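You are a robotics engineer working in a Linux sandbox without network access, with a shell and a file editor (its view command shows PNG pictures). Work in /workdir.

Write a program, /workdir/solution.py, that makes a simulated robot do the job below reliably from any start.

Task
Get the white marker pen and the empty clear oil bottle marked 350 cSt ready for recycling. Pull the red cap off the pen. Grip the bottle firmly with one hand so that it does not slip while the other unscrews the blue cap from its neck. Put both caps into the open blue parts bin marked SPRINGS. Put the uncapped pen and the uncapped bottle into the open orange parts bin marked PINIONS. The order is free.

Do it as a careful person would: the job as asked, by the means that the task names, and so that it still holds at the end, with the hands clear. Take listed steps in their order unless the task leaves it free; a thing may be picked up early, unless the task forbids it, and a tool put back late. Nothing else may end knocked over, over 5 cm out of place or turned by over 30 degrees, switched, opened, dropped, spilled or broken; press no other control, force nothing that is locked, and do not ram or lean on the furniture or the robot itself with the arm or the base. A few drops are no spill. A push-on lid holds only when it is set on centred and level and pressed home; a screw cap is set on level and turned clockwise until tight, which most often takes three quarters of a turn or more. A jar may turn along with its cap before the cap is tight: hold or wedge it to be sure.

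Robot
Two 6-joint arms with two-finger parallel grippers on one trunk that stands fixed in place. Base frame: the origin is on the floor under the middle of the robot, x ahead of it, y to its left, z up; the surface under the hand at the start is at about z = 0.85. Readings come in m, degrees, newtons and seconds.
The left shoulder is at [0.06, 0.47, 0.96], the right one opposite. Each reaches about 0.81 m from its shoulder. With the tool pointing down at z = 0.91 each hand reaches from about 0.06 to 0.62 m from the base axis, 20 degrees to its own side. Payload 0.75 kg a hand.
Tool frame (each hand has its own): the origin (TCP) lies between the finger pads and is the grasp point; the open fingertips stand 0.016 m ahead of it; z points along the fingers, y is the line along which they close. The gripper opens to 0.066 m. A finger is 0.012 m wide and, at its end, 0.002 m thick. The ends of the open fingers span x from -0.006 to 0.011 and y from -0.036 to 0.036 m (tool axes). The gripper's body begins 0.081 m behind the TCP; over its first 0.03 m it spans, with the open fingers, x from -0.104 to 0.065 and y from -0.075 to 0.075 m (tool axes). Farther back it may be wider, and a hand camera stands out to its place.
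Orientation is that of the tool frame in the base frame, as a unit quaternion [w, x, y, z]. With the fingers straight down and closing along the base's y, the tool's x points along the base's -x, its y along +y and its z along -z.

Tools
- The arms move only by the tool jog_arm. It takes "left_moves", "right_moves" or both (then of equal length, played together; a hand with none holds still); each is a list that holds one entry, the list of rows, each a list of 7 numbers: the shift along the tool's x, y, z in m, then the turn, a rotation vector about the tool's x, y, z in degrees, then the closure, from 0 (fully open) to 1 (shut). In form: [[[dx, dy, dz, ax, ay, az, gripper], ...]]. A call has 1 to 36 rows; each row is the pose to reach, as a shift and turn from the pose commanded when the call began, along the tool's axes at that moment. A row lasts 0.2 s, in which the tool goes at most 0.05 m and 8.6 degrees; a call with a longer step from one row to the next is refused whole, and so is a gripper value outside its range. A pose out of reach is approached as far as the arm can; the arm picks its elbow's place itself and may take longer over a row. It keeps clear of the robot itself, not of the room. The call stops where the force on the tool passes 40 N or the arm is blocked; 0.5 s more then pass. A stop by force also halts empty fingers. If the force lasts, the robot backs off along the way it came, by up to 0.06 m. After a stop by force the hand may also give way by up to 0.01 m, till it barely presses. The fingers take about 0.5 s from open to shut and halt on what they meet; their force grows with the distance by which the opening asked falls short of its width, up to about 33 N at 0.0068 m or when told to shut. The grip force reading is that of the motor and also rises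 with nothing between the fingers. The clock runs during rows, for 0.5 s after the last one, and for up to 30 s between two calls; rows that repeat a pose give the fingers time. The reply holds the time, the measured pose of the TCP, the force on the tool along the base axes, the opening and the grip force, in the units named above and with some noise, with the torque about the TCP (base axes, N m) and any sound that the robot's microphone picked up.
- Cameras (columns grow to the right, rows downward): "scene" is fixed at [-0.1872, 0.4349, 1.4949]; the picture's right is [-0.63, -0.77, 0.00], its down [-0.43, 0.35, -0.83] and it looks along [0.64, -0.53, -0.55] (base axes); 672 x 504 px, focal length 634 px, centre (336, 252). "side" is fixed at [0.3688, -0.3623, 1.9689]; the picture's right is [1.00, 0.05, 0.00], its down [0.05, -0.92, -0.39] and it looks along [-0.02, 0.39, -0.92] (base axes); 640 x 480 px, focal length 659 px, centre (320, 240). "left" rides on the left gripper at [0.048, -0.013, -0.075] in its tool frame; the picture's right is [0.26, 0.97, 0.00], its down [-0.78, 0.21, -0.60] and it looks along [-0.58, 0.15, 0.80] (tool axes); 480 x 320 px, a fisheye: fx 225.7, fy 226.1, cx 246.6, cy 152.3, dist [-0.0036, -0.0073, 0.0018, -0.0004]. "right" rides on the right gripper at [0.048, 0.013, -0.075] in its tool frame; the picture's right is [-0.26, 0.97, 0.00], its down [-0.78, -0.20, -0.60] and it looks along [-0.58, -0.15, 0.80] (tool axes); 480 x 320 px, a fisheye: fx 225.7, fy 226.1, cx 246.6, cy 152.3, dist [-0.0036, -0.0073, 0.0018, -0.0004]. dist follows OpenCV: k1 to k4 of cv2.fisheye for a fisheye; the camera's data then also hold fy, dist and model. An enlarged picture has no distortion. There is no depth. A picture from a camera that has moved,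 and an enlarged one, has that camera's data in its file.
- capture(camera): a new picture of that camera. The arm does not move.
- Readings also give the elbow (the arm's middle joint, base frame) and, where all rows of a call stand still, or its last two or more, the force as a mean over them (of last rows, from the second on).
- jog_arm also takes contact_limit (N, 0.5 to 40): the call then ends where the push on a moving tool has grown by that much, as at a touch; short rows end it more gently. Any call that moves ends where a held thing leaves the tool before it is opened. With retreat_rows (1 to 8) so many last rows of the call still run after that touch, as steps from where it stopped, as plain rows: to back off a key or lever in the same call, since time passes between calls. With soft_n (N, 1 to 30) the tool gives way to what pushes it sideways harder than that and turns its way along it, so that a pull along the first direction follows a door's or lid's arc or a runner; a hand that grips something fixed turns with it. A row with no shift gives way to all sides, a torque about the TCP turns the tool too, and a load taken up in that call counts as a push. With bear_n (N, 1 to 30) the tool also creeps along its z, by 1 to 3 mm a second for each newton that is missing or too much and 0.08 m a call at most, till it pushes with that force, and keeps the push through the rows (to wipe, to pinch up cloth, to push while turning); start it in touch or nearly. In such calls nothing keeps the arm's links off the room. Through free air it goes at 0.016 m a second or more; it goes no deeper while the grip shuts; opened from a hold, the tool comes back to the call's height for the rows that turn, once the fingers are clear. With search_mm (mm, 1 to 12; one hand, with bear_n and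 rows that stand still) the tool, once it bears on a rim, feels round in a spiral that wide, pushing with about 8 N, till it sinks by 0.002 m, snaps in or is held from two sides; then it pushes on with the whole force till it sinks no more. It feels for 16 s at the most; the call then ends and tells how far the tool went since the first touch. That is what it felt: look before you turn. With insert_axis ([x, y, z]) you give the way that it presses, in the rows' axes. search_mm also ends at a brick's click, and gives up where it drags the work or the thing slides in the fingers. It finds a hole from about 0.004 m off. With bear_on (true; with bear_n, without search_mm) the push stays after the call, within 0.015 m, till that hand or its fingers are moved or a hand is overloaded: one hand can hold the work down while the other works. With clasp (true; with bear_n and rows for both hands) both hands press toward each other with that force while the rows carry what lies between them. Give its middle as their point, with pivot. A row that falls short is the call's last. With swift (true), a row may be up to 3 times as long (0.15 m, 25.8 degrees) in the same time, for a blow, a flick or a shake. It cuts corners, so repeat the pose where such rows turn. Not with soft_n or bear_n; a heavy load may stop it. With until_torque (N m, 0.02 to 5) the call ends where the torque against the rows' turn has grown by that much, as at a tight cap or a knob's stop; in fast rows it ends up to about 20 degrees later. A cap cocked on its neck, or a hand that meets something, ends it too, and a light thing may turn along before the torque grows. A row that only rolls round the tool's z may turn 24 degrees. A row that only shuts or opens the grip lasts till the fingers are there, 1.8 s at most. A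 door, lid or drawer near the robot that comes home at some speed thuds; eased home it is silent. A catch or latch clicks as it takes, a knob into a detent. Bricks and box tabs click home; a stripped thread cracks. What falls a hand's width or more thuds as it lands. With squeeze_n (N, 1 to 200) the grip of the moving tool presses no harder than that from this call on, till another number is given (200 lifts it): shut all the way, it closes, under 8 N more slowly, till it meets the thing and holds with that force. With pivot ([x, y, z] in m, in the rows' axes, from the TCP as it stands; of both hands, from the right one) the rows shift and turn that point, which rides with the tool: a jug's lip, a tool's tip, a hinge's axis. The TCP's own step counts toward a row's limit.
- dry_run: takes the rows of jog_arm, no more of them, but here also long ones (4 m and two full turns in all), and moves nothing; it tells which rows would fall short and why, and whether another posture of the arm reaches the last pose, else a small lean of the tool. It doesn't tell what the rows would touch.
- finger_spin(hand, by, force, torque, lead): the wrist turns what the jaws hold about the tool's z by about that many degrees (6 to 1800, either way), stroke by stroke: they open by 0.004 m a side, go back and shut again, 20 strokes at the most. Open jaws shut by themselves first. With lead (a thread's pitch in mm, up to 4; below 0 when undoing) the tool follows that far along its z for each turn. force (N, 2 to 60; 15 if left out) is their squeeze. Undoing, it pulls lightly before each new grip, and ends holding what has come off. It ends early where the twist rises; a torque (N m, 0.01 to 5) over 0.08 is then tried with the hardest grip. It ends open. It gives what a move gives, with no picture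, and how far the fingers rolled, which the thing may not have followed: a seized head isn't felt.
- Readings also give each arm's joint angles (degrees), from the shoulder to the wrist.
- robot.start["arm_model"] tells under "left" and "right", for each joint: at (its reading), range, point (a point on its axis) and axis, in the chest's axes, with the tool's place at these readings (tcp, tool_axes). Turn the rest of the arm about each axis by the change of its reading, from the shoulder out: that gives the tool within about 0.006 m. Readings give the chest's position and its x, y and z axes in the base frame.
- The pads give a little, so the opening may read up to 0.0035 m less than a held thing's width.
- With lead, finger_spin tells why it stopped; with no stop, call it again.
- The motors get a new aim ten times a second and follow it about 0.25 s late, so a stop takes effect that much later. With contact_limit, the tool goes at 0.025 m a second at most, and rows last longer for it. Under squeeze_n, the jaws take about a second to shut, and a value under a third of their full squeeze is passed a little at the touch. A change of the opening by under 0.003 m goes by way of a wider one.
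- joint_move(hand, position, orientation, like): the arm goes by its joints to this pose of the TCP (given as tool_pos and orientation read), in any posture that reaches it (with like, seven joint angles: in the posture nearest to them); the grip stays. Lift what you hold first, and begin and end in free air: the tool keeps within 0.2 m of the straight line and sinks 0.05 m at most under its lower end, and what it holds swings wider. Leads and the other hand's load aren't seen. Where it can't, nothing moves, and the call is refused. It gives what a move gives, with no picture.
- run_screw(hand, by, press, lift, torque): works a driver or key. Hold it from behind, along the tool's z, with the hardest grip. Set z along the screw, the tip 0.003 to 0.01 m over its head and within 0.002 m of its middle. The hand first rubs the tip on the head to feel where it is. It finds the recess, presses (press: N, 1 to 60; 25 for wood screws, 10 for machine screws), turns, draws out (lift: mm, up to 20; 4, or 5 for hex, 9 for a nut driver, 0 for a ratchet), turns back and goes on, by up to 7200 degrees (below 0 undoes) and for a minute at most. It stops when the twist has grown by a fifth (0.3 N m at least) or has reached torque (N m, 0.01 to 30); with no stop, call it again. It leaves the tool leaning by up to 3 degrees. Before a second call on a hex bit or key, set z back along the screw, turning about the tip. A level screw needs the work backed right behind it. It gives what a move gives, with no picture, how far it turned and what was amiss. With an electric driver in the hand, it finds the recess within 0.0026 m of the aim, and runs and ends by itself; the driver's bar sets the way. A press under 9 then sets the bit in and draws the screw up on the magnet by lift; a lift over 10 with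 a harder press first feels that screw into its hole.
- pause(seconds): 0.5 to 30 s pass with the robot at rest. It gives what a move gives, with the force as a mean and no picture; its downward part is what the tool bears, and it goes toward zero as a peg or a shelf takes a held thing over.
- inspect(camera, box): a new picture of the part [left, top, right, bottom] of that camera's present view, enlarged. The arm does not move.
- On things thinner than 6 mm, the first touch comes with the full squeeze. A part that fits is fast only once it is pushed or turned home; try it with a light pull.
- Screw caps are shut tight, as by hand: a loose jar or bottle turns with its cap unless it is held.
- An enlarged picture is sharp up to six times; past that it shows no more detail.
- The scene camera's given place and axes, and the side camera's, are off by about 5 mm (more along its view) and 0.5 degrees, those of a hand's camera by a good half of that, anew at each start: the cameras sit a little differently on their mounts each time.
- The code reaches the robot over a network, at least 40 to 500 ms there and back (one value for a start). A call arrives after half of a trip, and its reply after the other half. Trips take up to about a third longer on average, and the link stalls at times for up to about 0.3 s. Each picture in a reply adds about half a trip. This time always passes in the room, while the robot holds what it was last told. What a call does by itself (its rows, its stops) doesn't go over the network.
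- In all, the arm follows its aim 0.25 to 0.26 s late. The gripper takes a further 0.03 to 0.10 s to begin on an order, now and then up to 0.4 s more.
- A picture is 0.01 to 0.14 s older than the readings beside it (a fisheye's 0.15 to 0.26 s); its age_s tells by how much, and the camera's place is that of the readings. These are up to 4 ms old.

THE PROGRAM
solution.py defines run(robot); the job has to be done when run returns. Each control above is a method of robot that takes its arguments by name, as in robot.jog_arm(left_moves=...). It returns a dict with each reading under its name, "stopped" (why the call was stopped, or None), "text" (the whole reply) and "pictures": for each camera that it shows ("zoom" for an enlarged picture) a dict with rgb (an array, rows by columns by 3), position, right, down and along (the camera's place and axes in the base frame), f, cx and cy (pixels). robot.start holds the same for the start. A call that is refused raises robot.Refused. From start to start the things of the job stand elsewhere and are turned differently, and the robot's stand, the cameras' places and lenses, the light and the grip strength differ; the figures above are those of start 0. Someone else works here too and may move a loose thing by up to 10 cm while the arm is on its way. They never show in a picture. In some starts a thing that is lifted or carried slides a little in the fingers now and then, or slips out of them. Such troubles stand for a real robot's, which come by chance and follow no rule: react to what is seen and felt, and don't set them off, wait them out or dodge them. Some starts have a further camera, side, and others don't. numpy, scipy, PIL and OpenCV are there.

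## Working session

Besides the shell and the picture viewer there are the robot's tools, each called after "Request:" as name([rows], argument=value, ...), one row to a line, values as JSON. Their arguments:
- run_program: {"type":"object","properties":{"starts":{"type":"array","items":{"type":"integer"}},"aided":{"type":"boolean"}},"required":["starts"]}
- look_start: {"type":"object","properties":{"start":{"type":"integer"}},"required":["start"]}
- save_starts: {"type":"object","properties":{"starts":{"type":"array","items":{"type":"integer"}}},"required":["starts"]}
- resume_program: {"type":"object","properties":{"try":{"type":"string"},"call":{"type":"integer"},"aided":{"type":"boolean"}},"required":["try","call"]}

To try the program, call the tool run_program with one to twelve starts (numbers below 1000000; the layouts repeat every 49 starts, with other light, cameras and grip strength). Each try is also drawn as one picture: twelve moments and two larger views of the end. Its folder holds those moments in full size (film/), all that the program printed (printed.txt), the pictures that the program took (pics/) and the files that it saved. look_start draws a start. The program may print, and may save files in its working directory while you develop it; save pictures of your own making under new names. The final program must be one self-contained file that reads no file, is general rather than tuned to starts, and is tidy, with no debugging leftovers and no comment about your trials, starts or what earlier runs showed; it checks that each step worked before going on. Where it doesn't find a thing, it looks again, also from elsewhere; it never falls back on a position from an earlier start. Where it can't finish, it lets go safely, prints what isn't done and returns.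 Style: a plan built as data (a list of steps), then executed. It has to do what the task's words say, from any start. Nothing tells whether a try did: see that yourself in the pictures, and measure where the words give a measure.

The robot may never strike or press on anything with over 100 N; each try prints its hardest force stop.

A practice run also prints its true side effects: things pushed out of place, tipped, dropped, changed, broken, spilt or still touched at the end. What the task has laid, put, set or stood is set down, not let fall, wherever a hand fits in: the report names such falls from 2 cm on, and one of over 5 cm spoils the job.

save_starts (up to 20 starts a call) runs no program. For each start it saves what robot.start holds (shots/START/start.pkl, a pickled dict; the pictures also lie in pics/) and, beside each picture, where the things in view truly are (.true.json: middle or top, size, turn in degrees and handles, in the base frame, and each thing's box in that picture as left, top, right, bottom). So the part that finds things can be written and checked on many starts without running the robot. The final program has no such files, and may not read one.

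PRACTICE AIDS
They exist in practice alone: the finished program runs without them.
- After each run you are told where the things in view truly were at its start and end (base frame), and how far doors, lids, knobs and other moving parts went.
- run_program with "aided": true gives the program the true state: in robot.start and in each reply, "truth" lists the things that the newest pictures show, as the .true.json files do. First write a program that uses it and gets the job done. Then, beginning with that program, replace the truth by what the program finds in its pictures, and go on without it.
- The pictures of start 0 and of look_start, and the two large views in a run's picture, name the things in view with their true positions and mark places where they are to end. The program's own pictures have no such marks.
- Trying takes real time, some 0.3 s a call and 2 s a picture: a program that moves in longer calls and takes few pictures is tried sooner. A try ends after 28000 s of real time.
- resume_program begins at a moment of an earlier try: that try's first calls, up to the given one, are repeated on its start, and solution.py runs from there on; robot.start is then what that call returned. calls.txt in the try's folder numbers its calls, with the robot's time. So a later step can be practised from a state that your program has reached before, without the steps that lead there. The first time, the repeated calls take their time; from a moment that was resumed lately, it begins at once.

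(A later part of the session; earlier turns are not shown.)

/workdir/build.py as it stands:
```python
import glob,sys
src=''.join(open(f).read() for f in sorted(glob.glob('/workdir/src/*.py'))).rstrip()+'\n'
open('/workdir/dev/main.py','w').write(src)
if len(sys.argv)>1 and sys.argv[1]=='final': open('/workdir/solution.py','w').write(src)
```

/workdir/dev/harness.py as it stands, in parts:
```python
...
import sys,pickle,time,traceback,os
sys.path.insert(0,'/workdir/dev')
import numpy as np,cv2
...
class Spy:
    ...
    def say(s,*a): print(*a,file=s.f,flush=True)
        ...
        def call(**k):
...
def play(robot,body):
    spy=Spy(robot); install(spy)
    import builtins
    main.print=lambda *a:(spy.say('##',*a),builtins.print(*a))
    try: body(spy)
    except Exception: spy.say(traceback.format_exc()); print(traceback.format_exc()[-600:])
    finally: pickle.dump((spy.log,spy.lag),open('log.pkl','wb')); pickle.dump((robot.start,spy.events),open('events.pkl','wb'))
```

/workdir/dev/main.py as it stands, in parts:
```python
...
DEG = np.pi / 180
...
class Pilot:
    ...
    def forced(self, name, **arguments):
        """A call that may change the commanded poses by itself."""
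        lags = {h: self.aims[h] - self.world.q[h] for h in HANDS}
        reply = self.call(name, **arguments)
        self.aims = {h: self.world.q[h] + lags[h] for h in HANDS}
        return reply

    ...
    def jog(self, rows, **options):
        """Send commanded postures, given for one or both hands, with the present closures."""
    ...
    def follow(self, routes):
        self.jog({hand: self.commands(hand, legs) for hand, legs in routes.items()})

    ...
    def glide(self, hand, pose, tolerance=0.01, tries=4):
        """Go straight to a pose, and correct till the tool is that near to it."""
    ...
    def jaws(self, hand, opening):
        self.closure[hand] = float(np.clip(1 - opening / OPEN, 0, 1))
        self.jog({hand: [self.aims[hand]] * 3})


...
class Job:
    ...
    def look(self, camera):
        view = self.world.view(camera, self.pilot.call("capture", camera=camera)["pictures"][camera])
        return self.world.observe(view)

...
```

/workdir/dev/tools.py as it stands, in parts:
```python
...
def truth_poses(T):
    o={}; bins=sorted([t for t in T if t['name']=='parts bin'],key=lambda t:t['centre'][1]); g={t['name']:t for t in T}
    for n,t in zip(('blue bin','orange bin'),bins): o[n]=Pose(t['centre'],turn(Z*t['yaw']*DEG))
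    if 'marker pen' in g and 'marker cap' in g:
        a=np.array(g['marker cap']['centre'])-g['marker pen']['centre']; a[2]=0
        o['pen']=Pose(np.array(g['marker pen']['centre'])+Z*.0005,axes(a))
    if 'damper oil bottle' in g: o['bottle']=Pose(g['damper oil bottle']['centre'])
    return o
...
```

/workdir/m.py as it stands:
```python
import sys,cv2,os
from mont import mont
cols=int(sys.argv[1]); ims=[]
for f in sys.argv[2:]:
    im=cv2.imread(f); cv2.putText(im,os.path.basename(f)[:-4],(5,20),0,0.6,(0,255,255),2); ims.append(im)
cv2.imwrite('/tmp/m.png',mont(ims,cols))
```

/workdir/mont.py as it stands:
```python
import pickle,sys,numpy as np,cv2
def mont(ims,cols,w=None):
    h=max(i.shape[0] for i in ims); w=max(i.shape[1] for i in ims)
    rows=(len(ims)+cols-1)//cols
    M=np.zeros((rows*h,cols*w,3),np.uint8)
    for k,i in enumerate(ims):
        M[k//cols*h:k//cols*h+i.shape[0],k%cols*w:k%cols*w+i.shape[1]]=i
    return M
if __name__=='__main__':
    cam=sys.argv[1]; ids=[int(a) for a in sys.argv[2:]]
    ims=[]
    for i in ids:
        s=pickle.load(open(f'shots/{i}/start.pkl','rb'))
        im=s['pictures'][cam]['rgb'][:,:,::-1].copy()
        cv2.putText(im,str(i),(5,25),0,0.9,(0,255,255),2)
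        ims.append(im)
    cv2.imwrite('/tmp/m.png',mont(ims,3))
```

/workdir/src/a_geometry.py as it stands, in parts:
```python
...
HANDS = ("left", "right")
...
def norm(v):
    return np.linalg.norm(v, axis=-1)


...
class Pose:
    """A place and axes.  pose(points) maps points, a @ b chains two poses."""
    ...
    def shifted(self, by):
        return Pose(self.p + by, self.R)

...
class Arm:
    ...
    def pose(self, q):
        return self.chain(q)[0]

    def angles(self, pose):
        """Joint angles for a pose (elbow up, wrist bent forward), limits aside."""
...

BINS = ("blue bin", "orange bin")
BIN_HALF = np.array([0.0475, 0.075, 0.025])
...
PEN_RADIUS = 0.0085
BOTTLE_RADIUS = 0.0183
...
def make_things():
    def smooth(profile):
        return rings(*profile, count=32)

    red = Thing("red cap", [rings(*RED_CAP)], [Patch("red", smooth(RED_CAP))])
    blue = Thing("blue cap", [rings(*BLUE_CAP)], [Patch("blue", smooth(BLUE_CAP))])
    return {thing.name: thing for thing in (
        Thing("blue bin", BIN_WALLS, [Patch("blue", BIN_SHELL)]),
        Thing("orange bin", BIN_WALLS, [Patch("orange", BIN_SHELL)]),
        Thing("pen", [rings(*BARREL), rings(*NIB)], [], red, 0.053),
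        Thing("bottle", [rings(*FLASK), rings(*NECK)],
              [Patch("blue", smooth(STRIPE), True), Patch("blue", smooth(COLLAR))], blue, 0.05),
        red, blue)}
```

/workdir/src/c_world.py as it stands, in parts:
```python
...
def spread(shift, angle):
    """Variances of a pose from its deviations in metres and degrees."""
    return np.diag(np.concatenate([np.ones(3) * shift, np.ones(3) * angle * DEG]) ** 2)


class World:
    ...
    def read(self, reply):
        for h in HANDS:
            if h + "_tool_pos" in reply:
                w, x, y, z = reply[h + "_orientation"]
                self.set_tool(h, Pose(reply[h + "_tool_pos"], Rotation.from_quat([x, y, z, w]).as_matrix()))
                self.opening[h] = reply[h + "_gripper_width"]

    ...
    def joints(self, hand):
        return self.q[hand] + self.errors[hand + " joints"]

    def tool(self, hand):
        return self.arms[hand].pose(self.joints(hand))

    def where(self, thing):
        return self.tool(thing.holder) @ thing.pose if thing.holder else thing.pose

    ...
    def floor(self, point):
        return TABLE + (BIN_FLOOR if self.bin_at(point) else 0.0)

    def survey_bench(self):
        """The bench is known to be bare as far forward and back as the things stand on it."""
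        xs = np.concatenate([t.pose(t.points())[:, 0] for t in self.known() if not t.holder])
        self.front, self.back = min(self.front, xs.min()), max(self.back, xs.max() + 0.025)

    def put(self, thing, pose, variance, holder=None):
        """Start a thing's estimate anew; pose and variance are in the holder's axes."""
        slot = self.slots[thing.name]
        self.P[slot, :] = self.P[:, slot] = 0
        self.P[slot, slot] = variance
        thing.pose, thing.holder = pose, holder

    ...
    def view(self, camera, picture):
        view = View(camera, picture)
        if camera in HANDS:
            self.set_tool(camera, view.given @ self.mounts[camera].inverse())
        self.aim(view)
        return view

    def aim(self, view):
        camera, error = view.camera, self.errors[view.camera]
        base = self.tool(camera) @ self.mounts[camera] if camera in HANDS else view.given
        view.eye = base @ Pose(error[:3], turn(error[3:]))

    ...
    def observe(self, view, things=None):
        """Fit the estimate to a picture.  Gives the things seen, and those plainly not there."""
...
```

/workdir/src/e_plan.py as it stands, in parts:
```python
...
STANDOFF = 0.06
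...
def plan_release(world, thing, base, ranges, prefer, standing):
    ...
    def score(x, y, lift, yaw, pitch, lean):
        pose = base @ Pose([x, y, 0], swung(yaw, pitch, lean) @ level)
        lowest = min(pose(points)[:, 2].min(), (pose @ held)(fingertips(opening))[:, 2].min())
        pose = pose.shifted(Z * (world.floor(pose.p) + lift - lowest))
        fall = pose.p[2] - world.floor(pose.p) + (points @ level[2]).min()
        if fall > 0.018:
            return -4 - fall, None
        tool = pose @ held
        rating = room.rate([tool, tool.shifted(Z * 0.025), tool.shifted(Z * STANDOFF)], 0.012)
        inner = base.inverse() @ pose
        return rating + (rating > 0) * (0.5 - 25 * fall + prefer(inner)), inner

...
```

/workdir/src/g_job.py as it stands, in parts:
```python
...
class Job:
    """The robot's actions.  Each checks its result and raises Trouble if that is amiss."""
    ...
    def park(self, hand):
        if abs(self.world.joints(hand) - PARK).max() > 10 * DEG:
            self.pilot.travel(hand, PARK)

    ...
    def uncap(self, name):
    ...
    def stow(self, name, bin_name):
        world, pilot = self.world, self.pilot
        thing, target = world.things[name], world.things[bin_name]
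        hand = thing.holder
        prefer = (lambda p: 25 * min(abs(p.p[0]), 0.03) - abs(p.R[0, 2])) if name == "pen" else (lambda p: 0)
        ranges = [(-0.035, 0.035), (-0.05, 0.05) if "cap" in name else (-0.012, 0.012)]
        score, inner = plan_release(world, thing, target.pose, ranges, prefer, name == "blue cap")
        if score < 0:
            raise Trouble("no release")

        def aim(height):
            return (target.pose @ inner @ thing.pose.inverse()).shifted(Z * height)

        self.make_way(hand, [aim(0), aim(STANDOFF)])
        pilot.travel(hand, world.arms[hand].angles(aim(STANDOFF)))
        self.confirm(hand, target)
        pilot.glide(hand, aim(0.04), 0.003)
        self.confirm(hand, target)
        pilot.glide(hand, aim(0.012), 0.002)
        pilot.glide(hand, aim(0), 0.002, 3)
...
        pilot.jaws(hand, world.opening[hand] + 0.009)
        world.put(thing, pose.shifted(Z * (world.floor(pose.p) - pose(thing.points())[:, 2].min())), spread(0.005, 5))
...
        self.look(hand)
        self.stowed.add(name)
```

```bash
cd /workdir && python3 - <<'E'
s=open('src/a_geometry.py').read()
s=s.replace("BIN_WALL = 0.003\n","BIN_WALL = 0.0045\nBIN_FLOOR = 0.003\n")
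open('src/a_geometry.py','w').write(s)
s=open('src/c_world.py').read()
s=s.replace("(BIN_WALL if","(BIN_FLOOR if")
open('src/c_world.py','w').write(s)
s=open('src/e_plan.py').read()
s=s.replace("Z * STANDOFF)], 0.007)","Z * STANDOFF)], 0.012)")
open('src/e_plan.py','w').write(s)
s=open('src/g_job.py').read()
s=s.replace("""        pose = world.where(thing)
        pilot.jaws(hand, world""","""        pose, tool = world.where(thing), aim(0)
        pilot.jaws(hand, world""").replace("pilot.glide(hand, aim(0.03), tries=1)","pilot.glide(hand, tool.shifted(Z * 0.03), tries=1)").replace("pilot.glide(hand, aim(STANDOFF + 0.01), tries=1)","pilot.glide(hand, tool.shifted(Z * (STANDOFF + 0.01)), tries=1)")
open('src/g_job.py','w').write(s)
E
python3 build.py; cat > solution.py <<'E'
import sys; sys.path.insert(0,'/workdir/dev')
from harness import *
def body(robot):
    job=Job(robot); w=job.world
    for n,p in truth_poses(robot.start['truth']).items(): w.put(w.things[n],p,spread(np.array([.005,.005,.0005]),np.array([.2,.2,3])))
    w.survey_bench()
    for v in job.views: w.observe(v)
    job.uncap('pen'); job.stow('red cap','blue bin'); job.stow('pen','orange bin')
    job.uncap('bottle'); job.stow('blue cap','blue bin'); job.stow('bottle','orange bin')
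    for h in HANDS: job.park(h)
def run(robot): play(robot,body)
E
grep seen runs/010_start0/log.txt; python3 m.py 2 $(ls runs/010_start0/ov/*right.jpg | sed -n '2,5p')
```

```text
   seen blue bin,pen,orange bin,bottle err pen[-0.  -0.   0.5] err bottle[0.1 0.2 0. ]
   seen  tool[0. 0. 0.]
   seen blue bin,orange bin,bottle tool[-2.   1.7  1. ] err bottle[0.  0.3 0.1]
   seen blue bin,pen,orange bin,bottle err pen[ 0.2 -0.2  0.4] err bottle[ 0.   0.2 -0. ]
   seen blue bin,pen tool[ 1.6 -8.7  1.3] err pen[ 0.3 -0.1  0.5]
   seen blue bin,pen tool[-0.4  0.2 -0.3] err pen[ 0.3 -0.1  0.5]
   seen blue bin,pen tool[0.6 0.  0. ] err pen[ 0.3 -0.1  0.5]
   seen blue bin,pen tool[-0.7  0.3  0.2] err pen[ 0.4 -0.1  0.6]
   seen blue bin,pen tool[ 0.5 -0.1 -0.4] err pen[ 0.4 -0.   0.6]
   seen blue bin,pen tool[-0.4 -0.1  0.1] err pen[0.5 0.  0.6]
   seen blue bin,pen tool[-0.1 -0.3  0.1] err pen[0.5 0.  0.6]
   seen blue bin,pen tool[-0.5  0.1  0.2] err pen[0.5 0.1 0.6]
   seen blue bin,pen tool[ 0.3  0.1 -1.3] err pen[0.6 0.1 0.6]
   seen blue bin,pen tool[-0.3  0.2  0. ] err pen[0.6 0.1 0.6]
   seen blue bin,pen tool[1.  1.1 0.8] err pen[0.6 0.  0.7]
   seen blue bin,pen tool[-0.3 -0.1  0.2] err pen[0.6 0.  0.7]
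```

Request:
run_program(starts=[0], aided=true)

```text
start 0: the program ran to its end; ended at 176 s after 80 calls; force stops 0; side effects: oil is still touched; oil/cap is still touched; picture: runs/011_start0/film.png
truly, at the start (base frame, m): marker pen middle [0.51, -0.059, 0.858], turned 0.0 degrees; marker cap middle [0.51, -0.112, 0.859], turned 0.0 degrees; parts bin middle [0.332, -0.145, 0.875], turned 18.0 degrees; parts bin middle [0.425, 0.115, 0.875], turned 121.0 degrees; damper oil bottle middle [0.479, 0.254, 0.905], turned -52.0 degrees; oil bottle cap middle [0.479, 0.254, 0.955], turned -52.0 degrees; microfibre cloth middle [0.673, -0.737, 0.853], its own corners [[0.563, -0.644, 0.853], [0.578, -0.841, 0.853], [0.776, -0.827, 0.856], [0.761, -0.63, 0.853]], 100% lying open; dusting brush middle [0.638, -0.444, 0.858], turned -20.0 degrees; sponge middle [0.75, -0.55, 0.869]
truly, at the end (base frame, m): marker pen middle [0.411, 0.131, 0.862], turned 124.0 degrees; marker cap middle [0.329, -0.152, 0.863], turned 100.0 degrees; parts bin middle [0.332, -0.145, 0.875], turned 18.0 degrees; parts bin middle [0.425, 0.115, 0.875], turned 121.0 degrees; damper oil bottle middle [0.392, 0.183, 0.98], turned -78.0 degrees; oil bottle cap middle [0.396, 0.14, 1.008], turned 3.0 degrees; rear axle middle [0.649, 0.042, 0.904], turned to 0.0 degrees (shut 0.0, open 360.0); wheel hub middle [0.649, 0.004, 0.904], turned to 0.0 degrees (shut 0.0, open 360.0); pinion gear middle [0.671, 0.017, 0.907], turned to -0.0 degrees (shut 0.0, open 360.0); plus battery plug middle [0.722, 0.085, 0.913], turned -69.0 degrees; plus battery lead middle [0.753, 0.078, 0.914]; minus battery lead middle [0.751, 0.069, 0.903]; car stand middle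 [0.74, 0.056, 0.877], turned -90.0 degrees; model car chassis middle [0.773, 0.05, 0.918], turned -90.0 degrees; cleaning swab middle [0.715, 0.302, 0.855], turned -22.0 degrees; gear grease lid middle [0.792, 0.156, 0.884], turned -87.0 degrees
truly, parts that move: lap timer reset key slides from 0 (shut) to 1 (open) mm: -0 at the start, -0 to -0 on the way, -0 at the end; lap timer start key slides from 0 (shut) to 1 (open) mm: -0 at the start, -0 to -0 on the way, -0 at the end; wheel hub turns from 0 (shut) to 360 (open) degrees: 0 at the start, 0 to 0 on the way, 0 at the end; pinion gear turns from 0 (shut) to 360 (open) degrees: -0 at the start, -0 to -0 on the way, -0 at the end; rear axle turns from 0 (shut) to 360 (open) degrees: 0 at the start, 0 to 0 on the way, 0 at the end; tie rod turns from -15 (shut) to 15 (open) degrees: 0 at the start, 0 to 0 on the way, 0 at the end
clock: 175.6
left_tool_pos: [0.3935, 0.1704, 0.9916]
left_orientation: [0.089, 0.684, 0.696, -0.199]
left_ft_force: [-1.2, 2.2, 1.2]
left_ft_torque: [-0.04, 0.02, -0.04]
left_gripper_width: 0.0348
left_grasp_force: 33.4
left_joint angles: [31.2, 14.3, 0.0, 88.0, 25.6, 74.4, -64.0]
left_elbow: [0.1732, 0.4021, 1.2361]
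right_tool_pos: [0.3982, 0.1322, 1.0186]
right_orientation: [-0.5, 0.844, 0.186, 0.063]
right_ft_force: [-21.0, -24.7, 1.0]
right_ft_torque: [0.3, 0.03, -0.31]
right_gripper_width: 0.0243
right_grasp_force: 33.1
right_joint angles: [50.5, 45.7, 0.0, 46.2, 52.4, 50.6, -175.2]
right_elbow: [0.223, -0.272, 1.127]
chest position: [0.0003, 0.0, 0.9601]
chest axes: [[1.0, 0.0, 0.0], [0.0, 1.0, 0.0], [0.0, 0.0, 1.0]]
fingers rolled: -81.0
strokes: 5
stopped: the arm has no room for the strokes
^^
  File "solution.py", line 9, in body
    job.uncap('bottle'); job.stow('blue cap','blue bin'); job.stow('bottle','orange bin')
    ~~~~~~~~~^^^^^^^^^^
  File "/workdir/dev/main.py", line 1204, in uncap
    pilot.follow({h: [pilot.line(h, world.tool(h).shifted(pose.R[:, 2] * PULL * (1 if h == "right" else -1)))]
                      ~~~~~~~~~~^^^^^^^^^^^^^^^^^^^^^^^^^^^^^^^^^^^^^^^^^^^^^^^^^^^^^^^^^^^^^^^^^^^^^^^^^^^^^
  File "/workdir/dev/main.py", line 1085, in line
    raise Trouble(f"the {hand} arm can't go straight to its aim")
main.Trouble: the right arm can't go straight to its aim
```

```bash
cd /workdir && sed -n '/stow>jaws/,$p' runs/011_start0/log.txt | grep -v "^left_\|^right_\|^chest" | cut -c1-200 | head -90; ls runs/011_start0/ov | tr '\n' ' '
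```

```text
37 stow>jaws jog_arm R3 p[ 326 -149  872] F[2 0 5] w24.8 t60
38 stow>glide jog_arm R4 p[ 323 -150  892] F[  0   0 -10] w24.8 t61
   off [ -2.   -1.6 -10.7] 1.5deg
39 stow>glide jog_arm R4 p[ 324 -148  943] F[-1  1 -8] w24.8 t63
   off [-0.7  0.3  0.2] 0.4deg
40 stow>look capture right 
   seen red cap,blue bin tool[ 0.2  0.  -0.2] err pen[-1.5 -5.8 -1.7] err red cap[-4.6 -2.5  0.7]
41 stow>make_way>park>travel jog_arm R14 p[ 380 -577 1134] F[-12   5 -10] w24.8 t68
42 stow>travel jog_arm L22 p[ 407   71 1028] F[ -4   6 -10] w15.2 t73
43 stow>travel jog_arm L18 p[405 113 940] F[-13  21  -4] w15.2 t78
44 stow>confirm>look capture left 
   seen orange bin tool[ 0.3 -3.2 -0.5] err pen[ 2.7  5.3 -3.8]
45 stow>glide jog_arm L3 p[408 115 916] F[ 2 -5  6] w15.2 t79
   off [ 1.5 -0.6  1.8] 0.6deg
46 stow>confirm>look capture left 
   seen orange bin tool[ 0.  -0.1 -0.1] err pen[ 2.4  4.8 -3.7]
47 stow>glide jog_arm L3 p[408 114 886] F[ 3 -5  5] w15.2 t81
48 stow>glide jog_arm L3 p[405 116 881] F[  7 -12  -2] w15.2 t83
49 stow>glide jog_arm L3 p[405 116 881] F[ 3 -5 -6] w15.2 t84
50 stow>glide jog_arm L3 p[406 117 883] F[ 2 -7 -6] w15.2 t86
   off [ 0.4  1.3 -3. ] 0.5deg
51 stow>glide jog_arm L3 p[407 115 878] F[  9 -13   2] w15.2 t87
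52 stow>glide jog_arm L3 p[405 115 878] F[-9 17 -2] w15.2 t88
53 stow>glide jog_arm L3 p[407 116 879] F[-6  6  2] w15.2 t90
   off [ 0.7 -0.2  5.1] 0.6deg
54 stow>jaws jog_arm L3 p[407 116 880] F[ 2 -3  1] w24.3 t92
55 stow>glide jog_arm L3 p[404 118 891] F[-1  3 -9] w24.3 t93
   off [ -1.7   2.2 -13.6] 1.7deg
56 stow>glide jog_arm L4 p[406 115 944] F[-1  4 -9] w24.3 t95
   off [-0.5 -0.8 -0.4] 0.6deg
57 stow>look capture left 
   seen orange bin tool[ 0.1  0.  -0. ]
58 uncap>pick>take>travel jog_arm L22 p[ 439  274 1013] F[18  0 -3] w62.2 t102
59 uncap>pick>take>travel jog_arm L11 p[451 313 931] F[-12   0   5] w62.2 t105
60 uncap>pick>take>confirm>look capture left 
   seen bottle,orange bin tool[-1.4 -0.5 -4.4] err bottle[-0.9  1.   0.4]
61 uncap>pick>take>glide jog_arm L3 p[460 283 921] F[-13   2   5] w62.2 t107
   off [-0.9 -1.  -0.6] 0.2deg
62 uncap>pick>take>confirm>look capture left 
   seen bottle,orange bin tool[-0.2 -0.5 -0.2] err bottle[-1.2  0.5  0.5]
63 uncap>pick>take>glide jog_arm L3 p[471 264 918] F[-12   2   6] w62.2 t109
   off [ 1.1 -0.2 -1.3] 0.2deg
64 uncap>pick>take>glide jog_arm L3 p[473 256 919] F[-13   3   6] w62.2 t110
   off [0.  0.1 0.3] 0.1deg
65 uncap>pick>take>jaws jog_arm L3 p[474 256 918] F[-8  2  5] w34.5 t112
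66 uncap>pick>glide jog_arm L3 p[474 256 943] F[ 12   0 -10] w34.5 t113
   off [-0.1 -0.6 -5.2] 0.6deg
67 uncap>pick>confirm>look capture left 
   seen bottle,orange bin MISSING blue bin tool[ 0.1 -0.2  0.5] err bottle[-1.4  0.7  0.7]
68 uncap>travel jog_arm L21 p[393 174 998] F[-14  10  -5] w34.5 t122
69 uncap>glide jog_arm L3 p[393 172 993] F[-12   7  -4] w34.5 t124
   off [ 1.  -0.3  1. ] 0.5deg
70 uncap>confirm>look capture left 
   seen bottle[-1 -1  1],orange bin tool[-1.2 -1.3  1.3] err bottle[-1.7 -1.6  0.9]
71 uncap>take>travel jog_arm R20 p[ 401   84 1033] F[-15 -16  -2] w51.7 t129
72 uncap>take>confirm>look capture right 
   seen bottle,orange bin tool[-1.8  1.2  0.6] err bottle[-1.5 -1.3  1.3]
73 uncap>take>glide jog_arm R3 p[ 399  106 1027] F[-15 -19  -1] w51.7 t131
74 uncap>take>glide jog_arm R3 p[ 400  110 1029] F[-18 -18  -3] w51.7 t132
   off [-1.6  1.4 -0.1] 0.5deg
75 uncap>take>confirm>look capture right 
   seen bottle,orange bin tool[0.  0.2 0.5] err bottle[-1.4 -1.6  1.5]
76 uncap>take>glide jog_arm R3 p[ 399  125 1020] F[-15 -21  -2] w51.7 t135
77 uncap>take>glide jog_arm R3 p[ 400  128 1019] F[-12 -16   0] w51.7 t136
   off [0.2 0.2 0.7] 0.5deg
78 uncap>take>glide jog_arm R3 p[ 399  134 1014] F[-19 -23  -3] w51.7 t138
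   off [ 0.2 -1.  -0.6] 0.2deg
79 uncap>take>jaws jog_arm R3 p[ 398  136 1014] F[-2 -4  4] w24.5 t139
80 uncap finger_spin R0 p[ 398  132 1019] F[-21 -25   1] w24.3 STOP the arm has no room for the strokes  t176
## clock: 175.6
fingers rolled: -81.0
strokes: 5
stopped: the arm has no room for the strokes
Traceback (most recent call last):
  File "/workdir/dev/harness.py", line 59, in play
    try: body(spy)
         ~~~~^^^^^
  File "solution.py", line 9, in body
    job.uncap('bottle'); job.stow('blue cap','blue bin'); job.stow('bottle','orange bin')
    ~~~~~~~~~^^^^^^^^^^
  File "/workdir/dev/main.py", line 1204, in uncap
    pilot.follow({h: [pilot.line(h, world.tool(h).shifted(pose.R[:, 2] * PULL * (1 if h == "right" else -1)))]
                      ~~~~~~~~~~^^^^^^^^^^^^^^^^^^^^^^^^^^^^^^^^^^^^^^^^^^^^^^^^^^^^^^^^^^^^^^^^^^^^^^^^^^^^^
  File "/workdir/dev/main.py", line 1085, in line
    raise Trouble(f"the {hand} arm can't go straight to its aim")
main.Trouble: the right arm can't go straight to its aim

000_left.jpg 000_right.jpg 000_scene.jpg 000_side.jpg 003_right.jpg 005_right.jpg 012_right.jpg 015_right.jpg 017_left.jpg 019_left.jpg 024_left.jpg 026_right.jpg 031_right.jpg 033_right.jpg 040_right.jpg 044_left.jpg 046_left.jpg 057_left.jpg 060_left.jpg 062_left.jpg 067_left.jpg 070_left.jpg 072_right.jpg 075_right.jpg 
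```

```bash
cd /workdir && tail -12 runs/011_start0/calls.txt | cut -c1-160; python3 - <<'E'
import pickle,numpy as np
log,lag=pickle.load(open('/workdir/runs/011_start0/log.pkl','rb'))
for n,k,r,st in log[-3:]:
    print(n,r['right_joint angles'],r['left_joint angles'],[(t['name'],t['centre'],t.get('yaw'),t.get('tilt')) for t in r['truth'] if 'bottle' in t['name']])
print(log[-1][2]['text'][:300]); print([t for t in log[-1][2]['truth'] if 'bottle' in t['name']])
E
python3 m.py 3 runs/011_start0/ov/{044_left,057_left,062_left,070_left,072_right,075_right}.jpg
```

```text
69 123.5 s jog_arm
70 123.8 s capture
71 129.1 s jog_arm
72 129.4 s capture
73 131.1 s jog_arm
74 132.5 s jog_arm
75 132.8 s capture
76 134.6 s jog_arm
77 136.0 s jog_arm
78 137.5 s jog_arm
79 139.1 s jog_arm
80 175.6 s finger_spin
jog_arm [50.6, 45.1, 0.0, 49.3, 55.9, 47.4, -54.2] [31.3, 13.9, 0.0, 88.1, 25.5, 74.2, -63.8] [('damper oil bottle', [0.391, 0.183, 0.982], -77.0, 60), ('oil bottle cap', [0.396, 0.139, 1.007], -77.0, 60)]
jog_arm [50.7, 45.4, 0.0, 48.6, 55.6, 47.8, -53.8] [31.2, 14.0, 0.0, 88.1, 25.5, 74.3, -63.7] [('damper oil bottle', [0.392, 0.184, 0.982], -77.0, 60), ('oil bottle cap', [0.397, 0.14, 1.007], -77.0, 60)]
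finger_spin [50.5, 45.7, 0.0, 46.2, 52.4, 50.6, -175.2] [31.2, 14.3, 0.0, 88.0, 25.6, 74.4, -64.0] [('damper oil bottle', [0.392, 0.183, 0.98], -78.0, 57), ('oil bottle cap', [0.396, 0.14, 1.008], 3.0, 57)]
clock: 175.6
left_tool_pos: [0.3935, 0.1704, 0.9916]
left_orientation: [0.089, 0.684, 0.696, -0.199]
left_ft_force: [-1.2, 2.2, 1.2]
left_ft_torque: [-0.04, 0.02, -0.04]
left_gripper_width: 0.0348
left_grasp_force: 33.4
left_joint angles: [31.2, 14.3, 0.0, 88.0, 25.6, 74.4, -64.0]
left_elbow: [0.173
[{'name': 'damper oil bottle', 'centre': [0.392, 0.183, 0.98], 'size': [0.037, 0.037, 0.11], 'yaw': -78.0, 'tilt': 57, 'foot_top_z': [0.933, 1.026]}, {'name': 'oil bottle cap', 'centre': [0.396, 0.14, 1.008], 'size': [0.026, 0.026, 0.016], 'yaw': 3.0, 'tilt': 57, 'foot_top_z': [0.992, 1.024]}]
```

View /tmp/m.png

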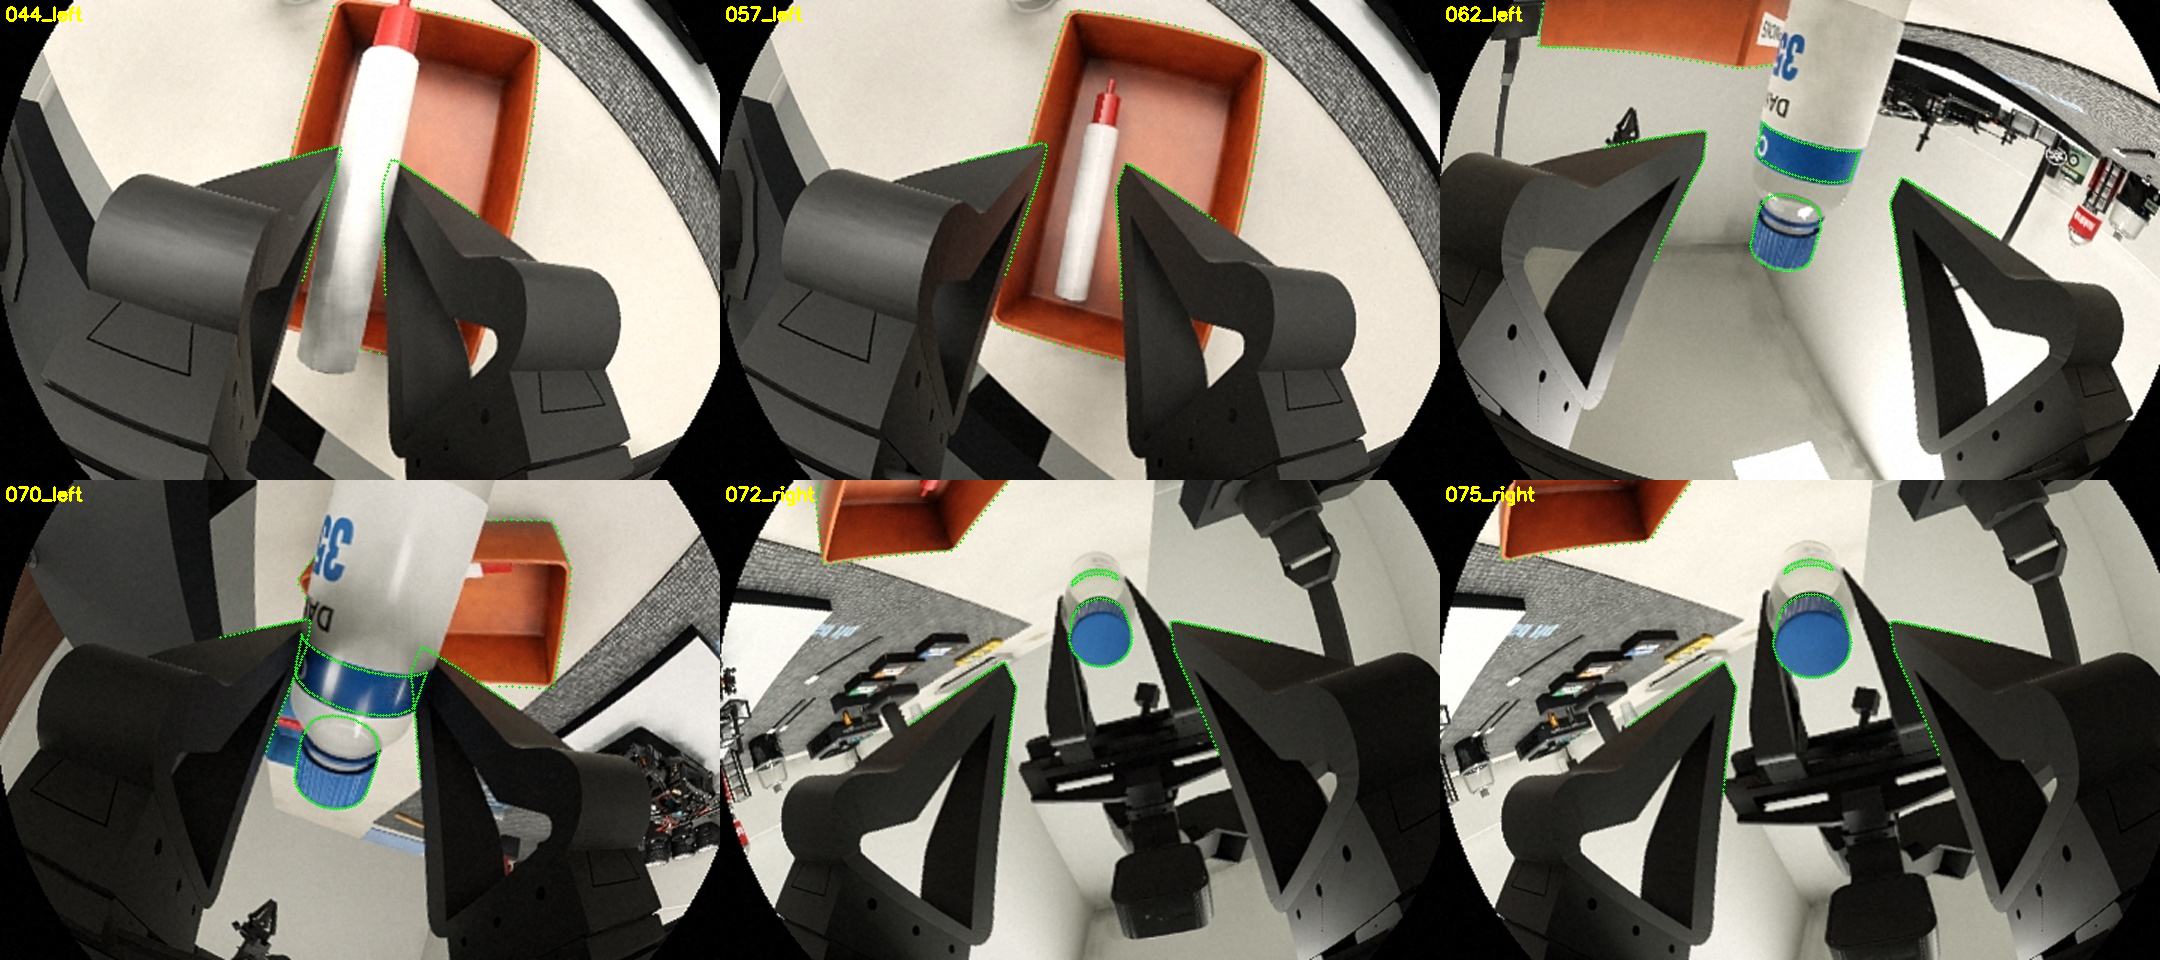

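```bash
cd /workdir && cat >> dev/harness.py <<'E'
def unsnap(w,d):
    w.errors={k:e.copy() for k,e in d['errors'].items()}; w.P=d['P'].copy(); w.q=dict(d['q']); w.opening=dict(d['opening']); w.front,w.back=d['fb']
    caps={'pen':'red cap','bottle':'blue cap'}
    for n,(p,h,c) in d['things'].items():
        t=w.things[n]; t.pose=p and Pose(*p); t.holder=h; t.cap=w.things[caps[n]] if c else None
def resumed(spy,run,call):
    start,ev=pickle.load(open(f'/workdir/runs/{run}/events.pkl','rb')); log,lag=pickle.load(open(f'/workdir/runs/{run}/log.pkl','rb'))
    now=spy.start; spy.start=start; job=Job(spy); w=job.world
    e=[e for e in ev if e[0]=='see' and e[1]<=call][-1]; unsnap(w,e[4]); w.observe(w.view(e[2],e[3])); w.read(now); spy.n=call
    for h in HANDS:
        l=[l for l in lag if l[1]==h and l[0]<=call]
        if l: job.pilot.aims[h]=l[-1][4][-1].copy(); job.pilot.preload[h]=l[-1][6].copy()
        g=[k[h+'_moves'][0][-1][6] for n,k,r,st in log[:call] if h+'_moves' in k]
        if g: job.pilot.closure[h]=g[-1]
    return job
E
cat > solution.py <<'E'
import sys; sys.path.insert(0,'/workdir/dev')
from harness import *
def body(robot):
    job=resumed(robot,'011_start0',79); w=job.world; P=job.pilot; h='right'; B=w.things['bottle']; axis=w.where(B).R[:,2]
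    def rep(s):
        T={t['name']:t for t in robot.truth}; b,c=T['damper oil bottle'],T['oil bottle cap']; r=robot.log[-1][2]
        robot.say('RES',s,'q6 %.0f'%(w.q[h][5]/DEG),'sep %.1f'%(1000*(w.tool(h).p-w.tool('left').p)@axis),'true %.1f'%(1000*norm(np.array(b['centre'])-c['centre'])),b['yaw'],c['yaw'],b['tilt'],c['tilt'],'T',r['right_ft_torque'],'w',w.opening[h])
    def roll(a):
        q=w.joints(h); g=q.copy(); g[5]+=a*DEG; P.follow({h:[list(np.linspace(q,g,8)[1:])]})
    def shift(d):
        a=P.aims[h]; P.jog({h:[w.arms[h].angles(w.arms[h].pose(a).shifted(axis*d*k/3)) for k in (1,2,3,3)]})
    for k in range(7):
        if k: P.jaws(h,.04); roll(120); rep('back'); P.jaws(h,0); rep('shut')
        for j in range(2): roll(-45 if k==0 else -60); rep('turn')
        s0=w.tool(h).p-w.tool('left').p
        shift(.014); rep('pull')
        if (w.tool(h).p-w.tool('left').p-s0)@axis>.007: shift(.02); rep('off'); break
        shift(-.014); rep('relax')
    for c in HANDS: job.look(c); P.call('inspect',camera=c,box=[140,40,360,260])
def run(robot): play(robot,body)
E
```

```text
(no output)
```

Request:
resume_program(try="011_start0", call=79, aided=true)

```text
start 0: the program ran to its end; ended at 252 s after 50 calls; force stops 0; side effects: oil is still touched; oil/cap is still touched; picture: runs/012_start0/film.png
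truly, at the start (base frame, m): marker pen middle [0.51, -0.059, 0.858], turned 0.0 degrees; marker cap middle [0.51, -0.112, 0.859], turned 0.0 degrees; parts bin middle [0.332, -0.145, 0.875], turned 18.0 degrees; parts bin middle [0.425, 0.115, 0.875], turned 121.0 degrees; damper oil bottle middle [0.479, 0.254, 0.905], turned -52.0 degrees; oil bottle cap middle [0.479, 0.254, 0.955], turned -52.0 degrees; microfibre cloth middle [0.673, -0.737, 0.853], its own corners [[0.563, -0.644, 0.853], [0.578, -0.841, 0.853], [0.776, -0.827, 0.856], [0.761, -0.63, 0.853]], 100% lying open; dusting brush middle [0.638, -0.444, 0.858], turned -20.0 degrees; sponge middle [0.75, -0.55, 0.869]
truly, at the end (base frame, m): marker pen middle [0.411, 0.131, 0.862], turned 124.0 degrees; marker cap middle [0.329, -0.152, 0.863], turned 100.0 degrees; parts bin middle [0.332, -0.145, 0.875], turned 18.0 degrees; parts bin middle [0.425, 0.115, 0.875], turned 121.0 degrees; damper oil bottle middle [0.393, 0.184, 0.978], turned -69.0 degrees; oil bottle cap middle [0.398, 0.136, 1.005], turned -125.0 degrees; rear axle middle [0.649, 0.042, 0.904], turned to 0.0 degrees (shut 0.0, open 360.0); wheel hub middle [0.649, 0.004, 0.904], turned to 0.0 degrees (shut 0.0, open 360.0); pinion gear middle [0.671, 0.017, 0.907], turned to -0.0 degrees (shut 0.0, open 360.0); plus battery plug middle [0.722, 0.085, 0.913], turned -69.0 degrees; plus battery lead middle [0.753, 0.078, 0.914]; minus battery lead middle [0.751, 0.069, 0.903]; car stand middle [0.74, 0.056, 0.877], turned -90.0 degrees; cleaning swab middle [0.715, 0.302, 0.855], turned -22.0 degrees; model car chassis middle [0.773, 0.05, 0.918], turned -90.0 degrees; gear grease lid middle [0.792, 0.156, 0.884], turned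 -87.0 degrees
truly, parts that move: lap timer reset key slides from 0 (shut) to 1 (open) mm: -0 at the start, -0 to -0 on the way, -0 at the end; lap timer start key slides from 0 (shut) to 1 (open) mm: -0 at the start, -0 to -0 on the way, -0 at the end; wheel hub turns from 0 (shut) to 360 (open) degrees: 0 at the start, 0 to 0 on the way, 0 at the end; pinion gear turns from 0 (shut) to 360 (open) degrees: -0 at the start, -0 to -0 on the way, -0 at the end; rear axle turns from 0 (shut) to 360 (open) degrees: 0 at the start, 0 to 0 on the way, 0 at the end; tie rod turns from -15 (shut) to 15 (open) degrees: 0 at the start, 0 to 0 on the way, 0 at the end
```

```bash
cd /workdir && grep -E "RES|Error|Trouble|heard|STOP" runs/012*/log.txt | cut -c1-200
```

```text
RES turn q6 -99 sep 43.0 true 50.9 -77.0 -18.0 60 61 T [0.0, 0.23, 0.05] w 0.0245
RES turn q6 -144 sep 43.6 true 52.1 -77.0 8.0 61 61 T [-0.28, 0.02, 0.15] w 0.0245
RES pull q6 -146 sep 43.4 true 51.7 -78.0 8.0 61 61 T [0.09, -0.09, -0.19] w 0.0245
RES relax q6 -144 sep 43.5 true 51.7 -77.0 8.0 61 61 T [0.34, 0.0, -0.16] w 0.0245
RES back q6 -24 sep 42.8 true 50.9 -77.0 8.0 61 61 T [-0.07, 0.11, 0.24] w 0.0405
RES shut q6 -24 sep 42.9 true 51.4 -78.0 8.0 60 61 T [0.08, -0.21, -0.25] w 0.0243
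RES turn q6 -84 sep 43.5 true 52.2 -77.0 50.0 61 61 T [0.04, -0.02, -0.17] w 0.0243
RES turn q6 -144 sep 44.0 true 53.1 -77.0 150.0 61 61 T [0.18, -0.06, -0.36] w 0.0243
RES pull q6 -146 sep 44.5 true 52.6 -78.0 149.0 61 61 T [-0.03, -0.01, 0.11] w 0.0243
RES relax q6 -145 sep 44.1 true 53.1 -77.0 149.0 61 61 T [0.19, 0.12, 0.11] w 0.0243
RES back q6 -24 sep 42.3 true 53.1 -77.0 149.0 61 61 T [-0.22, 0.0, 0.25] w 0.0403
RES shut q6 -24 sep 42.3 true 53.0 -77.0 149.0 60 61 T [0.05, -0.25, -0.28] w 0.024
RES turn q6 -83 sep 42.9 true 53.9 -77.0 -172.0 61 61 T [-0.31, 0.02, 0.21] w 0.024
RES turn q6 -144 sep 42.9 true 53.1 -77.0 -129.0 61 61 T [-0.27, 0.05, 0.31] w 0.024
RES pull q6 -146 sep 43.7 true 54.7 -77.0 -130.0 63 61 T [0.02, -0.07, -0.09] w 0.024
RES relax q6 -145 sep 43.5 true 53.5 -77.0 -130.0 62 61 T [0.07, 0.04, -0.07] w 0.024
RES back q6 -24 sep 42.2 true 53.5 -77.0 -131.0 62 62 T [-0.1, 0.21, 0.34] w 0.04
RES shut q6 -24 sep 41.9 true 53.9 -77.0 -136.0 61 63 T [0.03, -0.28, -0.28] w 0.0245
RES turn q6 -84 sep 42.0 true 53.9 -77.0 -33.0 61 61 T [-0.04, 0.22, 0.24] w 0.0245
RES turn q6 -143 sep 42.0 true 53.9 -77.0 8.0 61 58 T [0.25, -0.02, -0.31] w 0.0245
RES pull q6 -145 sep 42.4 true 55.2 -77.0 8.0 63 58 T [-0.08, 0.05, 0.18] w 0.0245
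RES relax q6 -144 sep 43.6 true 55.7 -76.0 8.0 63 58 T [0.03, 0.09, 0.04] w 0.0245
RES back q6 -24 sep 43.1 true 56.0 -77.0 -3.0 61 76 T [0.21, -0.04, -0.27] w 0.0405
RES shut q6 -24 sep 43.0 true 56.4 -77.0 -3.0 61 76 T [-0.04, -0.18, -0.1] w 0.0243
RES turn q6 -85 sep 42.9 true 56.6 -77.0 38.0 61 79 T [-0.26, 0.11, 0.33] w 0.0243
RES turn q6 -144 sep 42.7 true 55.5 -77.0 171.0 61 65 T [-0.06, -0.15, -0.1] w 0.0243
RES pull q6 -146 sep 43.0 true 55.9 -77.0 172.0 64 66 T [-0.15, 0.06, 0.31] w 0.0243
RES relax q6 -145 sep 44.9 true 57.8 -76.0 171.0 64 65 T [0.2, -0.06, -0.3] w 0.0243
RES back q6 -24 sep 41.1 true 56.4 -77.0 180.0 64 77 T [0.14, -0.08, -0.22] w 0.0403
RES shut q6 -24 sep 41.1 true 56.1 -77.0 158.0 63 68 T [-0.03, -0.21, -0.11] w 0.0232
RES turn q6 -84 sep 40.8 true 54.9 -77.0 -165.0 62 60 T [0.12, 0.0, -0.22] w 0.0232
RES turn q6 -144 sep 40.4 true 55.7 -79.0 -123.0 59 53 T [0.16, 0.04, -0.15] w 0.0232
RES pull q6 -146 sep 40.4 true 54.4 -79.0 -123.0 60 53 T [0.07, -0.01, 0.02] w 0.0232
RES relax q6 -144 sep 43.0 true 58.4 -79.0 -123.0 60 53 T [0.23, -0.08, -0.21] w 0.0232
RES back q6 -24 sep 41.7 true 52.8 -79.0 -134.0 60 60 T [-0.01, -0.11, 0.02] w 0.0403
RES shut q6 -24 sep 41.7 true 53.3 -79.0 -134.0 59 59 T [0.07, -0.29, -0.26] w 0.0243
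RES turn q6 -82 sep 41.7 true 53.2 -69.0 -126.0 61 61 T [0.15, 0.35, -0.64] w 0.0243
RES turn q6 -143 sep 41.6 true 53.2 -68.0 -126.0 61 61 T [-0.29, 0.37, 0.14] w 0.0243
RES pull q6 -145 sep 41.5 true 53.9 -69.0 -127.0 61 61 T [0.03, 0.18, -0.18] w 0.024
RES relax q6 -145 sep 43.7 true 55.4 -68.0 -125.0 62 61 T [0.11, 0.05, -0.07] w 0.024
```

```bash
cd /workdir && cat > solution.py <<'E'
import sys; sys.path.insert(0,'/workdir/dev')
from harness import *
def body(robot):
    job=resumed(robot,'011_start0',79); w=job.world; P=job.pilot; h='right'; B=w.things['bottle']; axis=w.where(B).R[:,2]; p0={k:w.tool(k).p for k in HANDS}
    def rep(s):
        T={t['name']:t for t in robot.truth}; b,c=T['damper oil bottle'],T['oil bottle cap']; r=robot.log[-1][2]
        robot.say('RES',s,'q6 %.0f'%(w.q[h][5]/DEG),'sep %.1f'%(1000*(w.tool(h).p-w.tool('left').p)@axis),'L',((w.tool('left').p-p0['left'])*1000).round(),'R',((w.tool(h).p-p0[h])*1000).round(),'true %.1f'%(1000*norm(np.array(b['centre'])-c['centre'])),b['tilt'],c['tilt'],'F %.0f %.0f'%(axis@r['right_ft_force'],axis@r['left_ft_force']),'w',w.opening[h],r['clock'],r['stopped'])
    def roll(a):
        q=w.joints(h); g=q.copy(); g[5]+=a*DEG; P.follow({h:[list(np.linspace(q,g,8)[1:])]})
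    for k in range(5):
        if k: P.jaws(h,.04); roll(120); rep('back'); P.jaws(h,0); rep('shut')
        for j in range(3):
            a=-30 if k==0 else -40
            r=P.forced('jog_arm',right_moves=[[[0,0,0,0,0,a*min(i,5)/5,1] for i in range(1,9)]],bear_n=3,insert_axis=[0,0,-1]); rep('turn')
            if k+j==0: robot.say('RES',r['text'][r['text'].find('chest axes'):])
            if (w.tool(h).p-w.tool('left').p)@axis>.055: return
def run(robot): play(robot,body)
E
```

```text
(no output)
```

Request:
resume_program(try="011_start0", call=79, aided=true)

```text
start 0: the program ran to its end; ended at 157 s after 7 calls; force stops 0; side effects: oil is still touched; oil/cap is still touched; picture: runs/013_start0/film.png
truly, at the start (base frame, m): marker pen middle [0.51, -0.059, 0.858], turned 0.0 degrees; marker cap middle [0.51, -0.112, 0.859], turned 0.0 degrees; parts bin middle [0.332, -0.145, 0.875], turned 18.0 degrees; parts bin middle [0.425, 0.115, 0.875], turned 121.0 degrees; damper oil bottle middle [0.479, 0.254, 0.905], turned -52.0 degrees; oil bottle cap middle [0.479, 0.254, 0.955], turned -52.0 degrees; microfibre cloth middle [0.673, -0.737, 0.853], its own corners [[0.563, -0.644, 0.853], [0.578, -0.841, 0.853], [0.776, -0.827, 0.856], [0.761, -0.63, 0.853]], 100% lying open; dusting brush middle [0.638, -0.444, 0.858], turned -20.0 degrees; sponge middle [0.75, -0.55, 0.869]
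truly, at the end (base frame, m): marker pen middle [0.411, 0.131, 0.862], turned 124.0 degrees; marker cap middle [0.329, -0.152, 0.863], turned 100.0 degrees; parts bin middle [0.332, -0.145, 0.875], turned 18.0 degrees; parts bin middle [0.425, 0.115, 0.875], turned 121.0 degrees; damper oil bottle middle [0.389, 0.179, 0.98], turned -76.0 degrees; oil bottle cap middle [0.394, 0.132, 1.002], turned 29.0 degrees; rear axle middle [0.649, 0.042, 0.904], turned to 0.0 degrees (shut 0.0, open 360.0); wheel hub middle [0.649, 0.004, 0.904], turned to 0.0 degrees (shut 0.0, open 360.0); pinion gear middle [0.671, 0.017, 0.907], turned to -0.0 degrees (shut 0.0, open 360.0); plus battery plug middle [0.722, 0.085, 0.913], turned -69.0 degrees; plus battery lead middle [0.753, 0.078, 0.914]; minus battery lead middle [0.751, 0.069, 0.903]; car stand middle [0.74, 0.056, 0.877], turned -90.0 degrees; model car chassis middle [0.773, 0.05, 0.918], turned -90.0 degrees; cleaning swab middle [0.715, 0.302, 0.855], turned -22.0 degrees; gear grease lid middle [0.792, 0.156, 0.884], turned -87.0 degrees
truly, parts that move: rear axle turns from 0 (shut) to 360 (open) degrees: 0 at the start, 0 to 0 on the way, 0 at the end; wheel hub turns from 0 (shut) to 360 (open) degrees: 0 at the start, 0 to 0 on the way, 0 at the end; pinion gear turns from 0 (shut) to 360 (open) degrees: -0 at the start, -0 to -0 on the way, -0 at the end
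```

```bash
cd /workdir && grep -A1 -E "RES chest" runs/013*/log.txt; grep -E "RES|Error|Trouble|heard|STOP|REFUSED" runs/013*/log.txt | cut -c1-200
```

```text
RES chest axes: [[1.0, 0.0, 0.0], [0.0, 1.0, 0.0], [0.0, 0.0, 1.0]]
81  jog_arm R8 p[ 394  128 1012] F[17 27  4] w24.5 t144
RES turn q6 -85 sep 42.7 L [-3. -3. -3.] R [-2. -4. -3.] true 50.8 61 61 F -18 -1 w 0.0245 141.9 None
RES chest axes: [[1.0, 0.0, 0.0], [0.0, 1.0, 0.0], [0.0, 0.0, 1.0]]
RES turn q6 -116 sep 43.4 L [-5. -6. -2.] R [-4. -7. -2.] true 50.4 61 61 F -20 0 w 0.0245 144.3 None
RES turn q6 -147 sep 43.7 L [-7. -9. -2.] R [ -6. -11.  -1.] true 50.9 61 61 F -15 3 w 0.0245 146.8 None
RES back q6 -27 sep 55.2 L [-1. -2. -3.] R [  1. -18.  -5.] true 51.6 61 62 F 1 -1 w 0.0405 152.8 None
RES shut q6 -27 sep 55.3 L [-0. -1. -3.] R [ -2. -16.  -3.] true 51.7 64 64 F -0 -0 w 0.0232 154.4 None
RES turn q6 -68 sep 56.1 L [-3. -5. -3.] R [ -1. -21.  -4.] true 52.1 65 65 F -20 1 w 0.023 156.8 None
```

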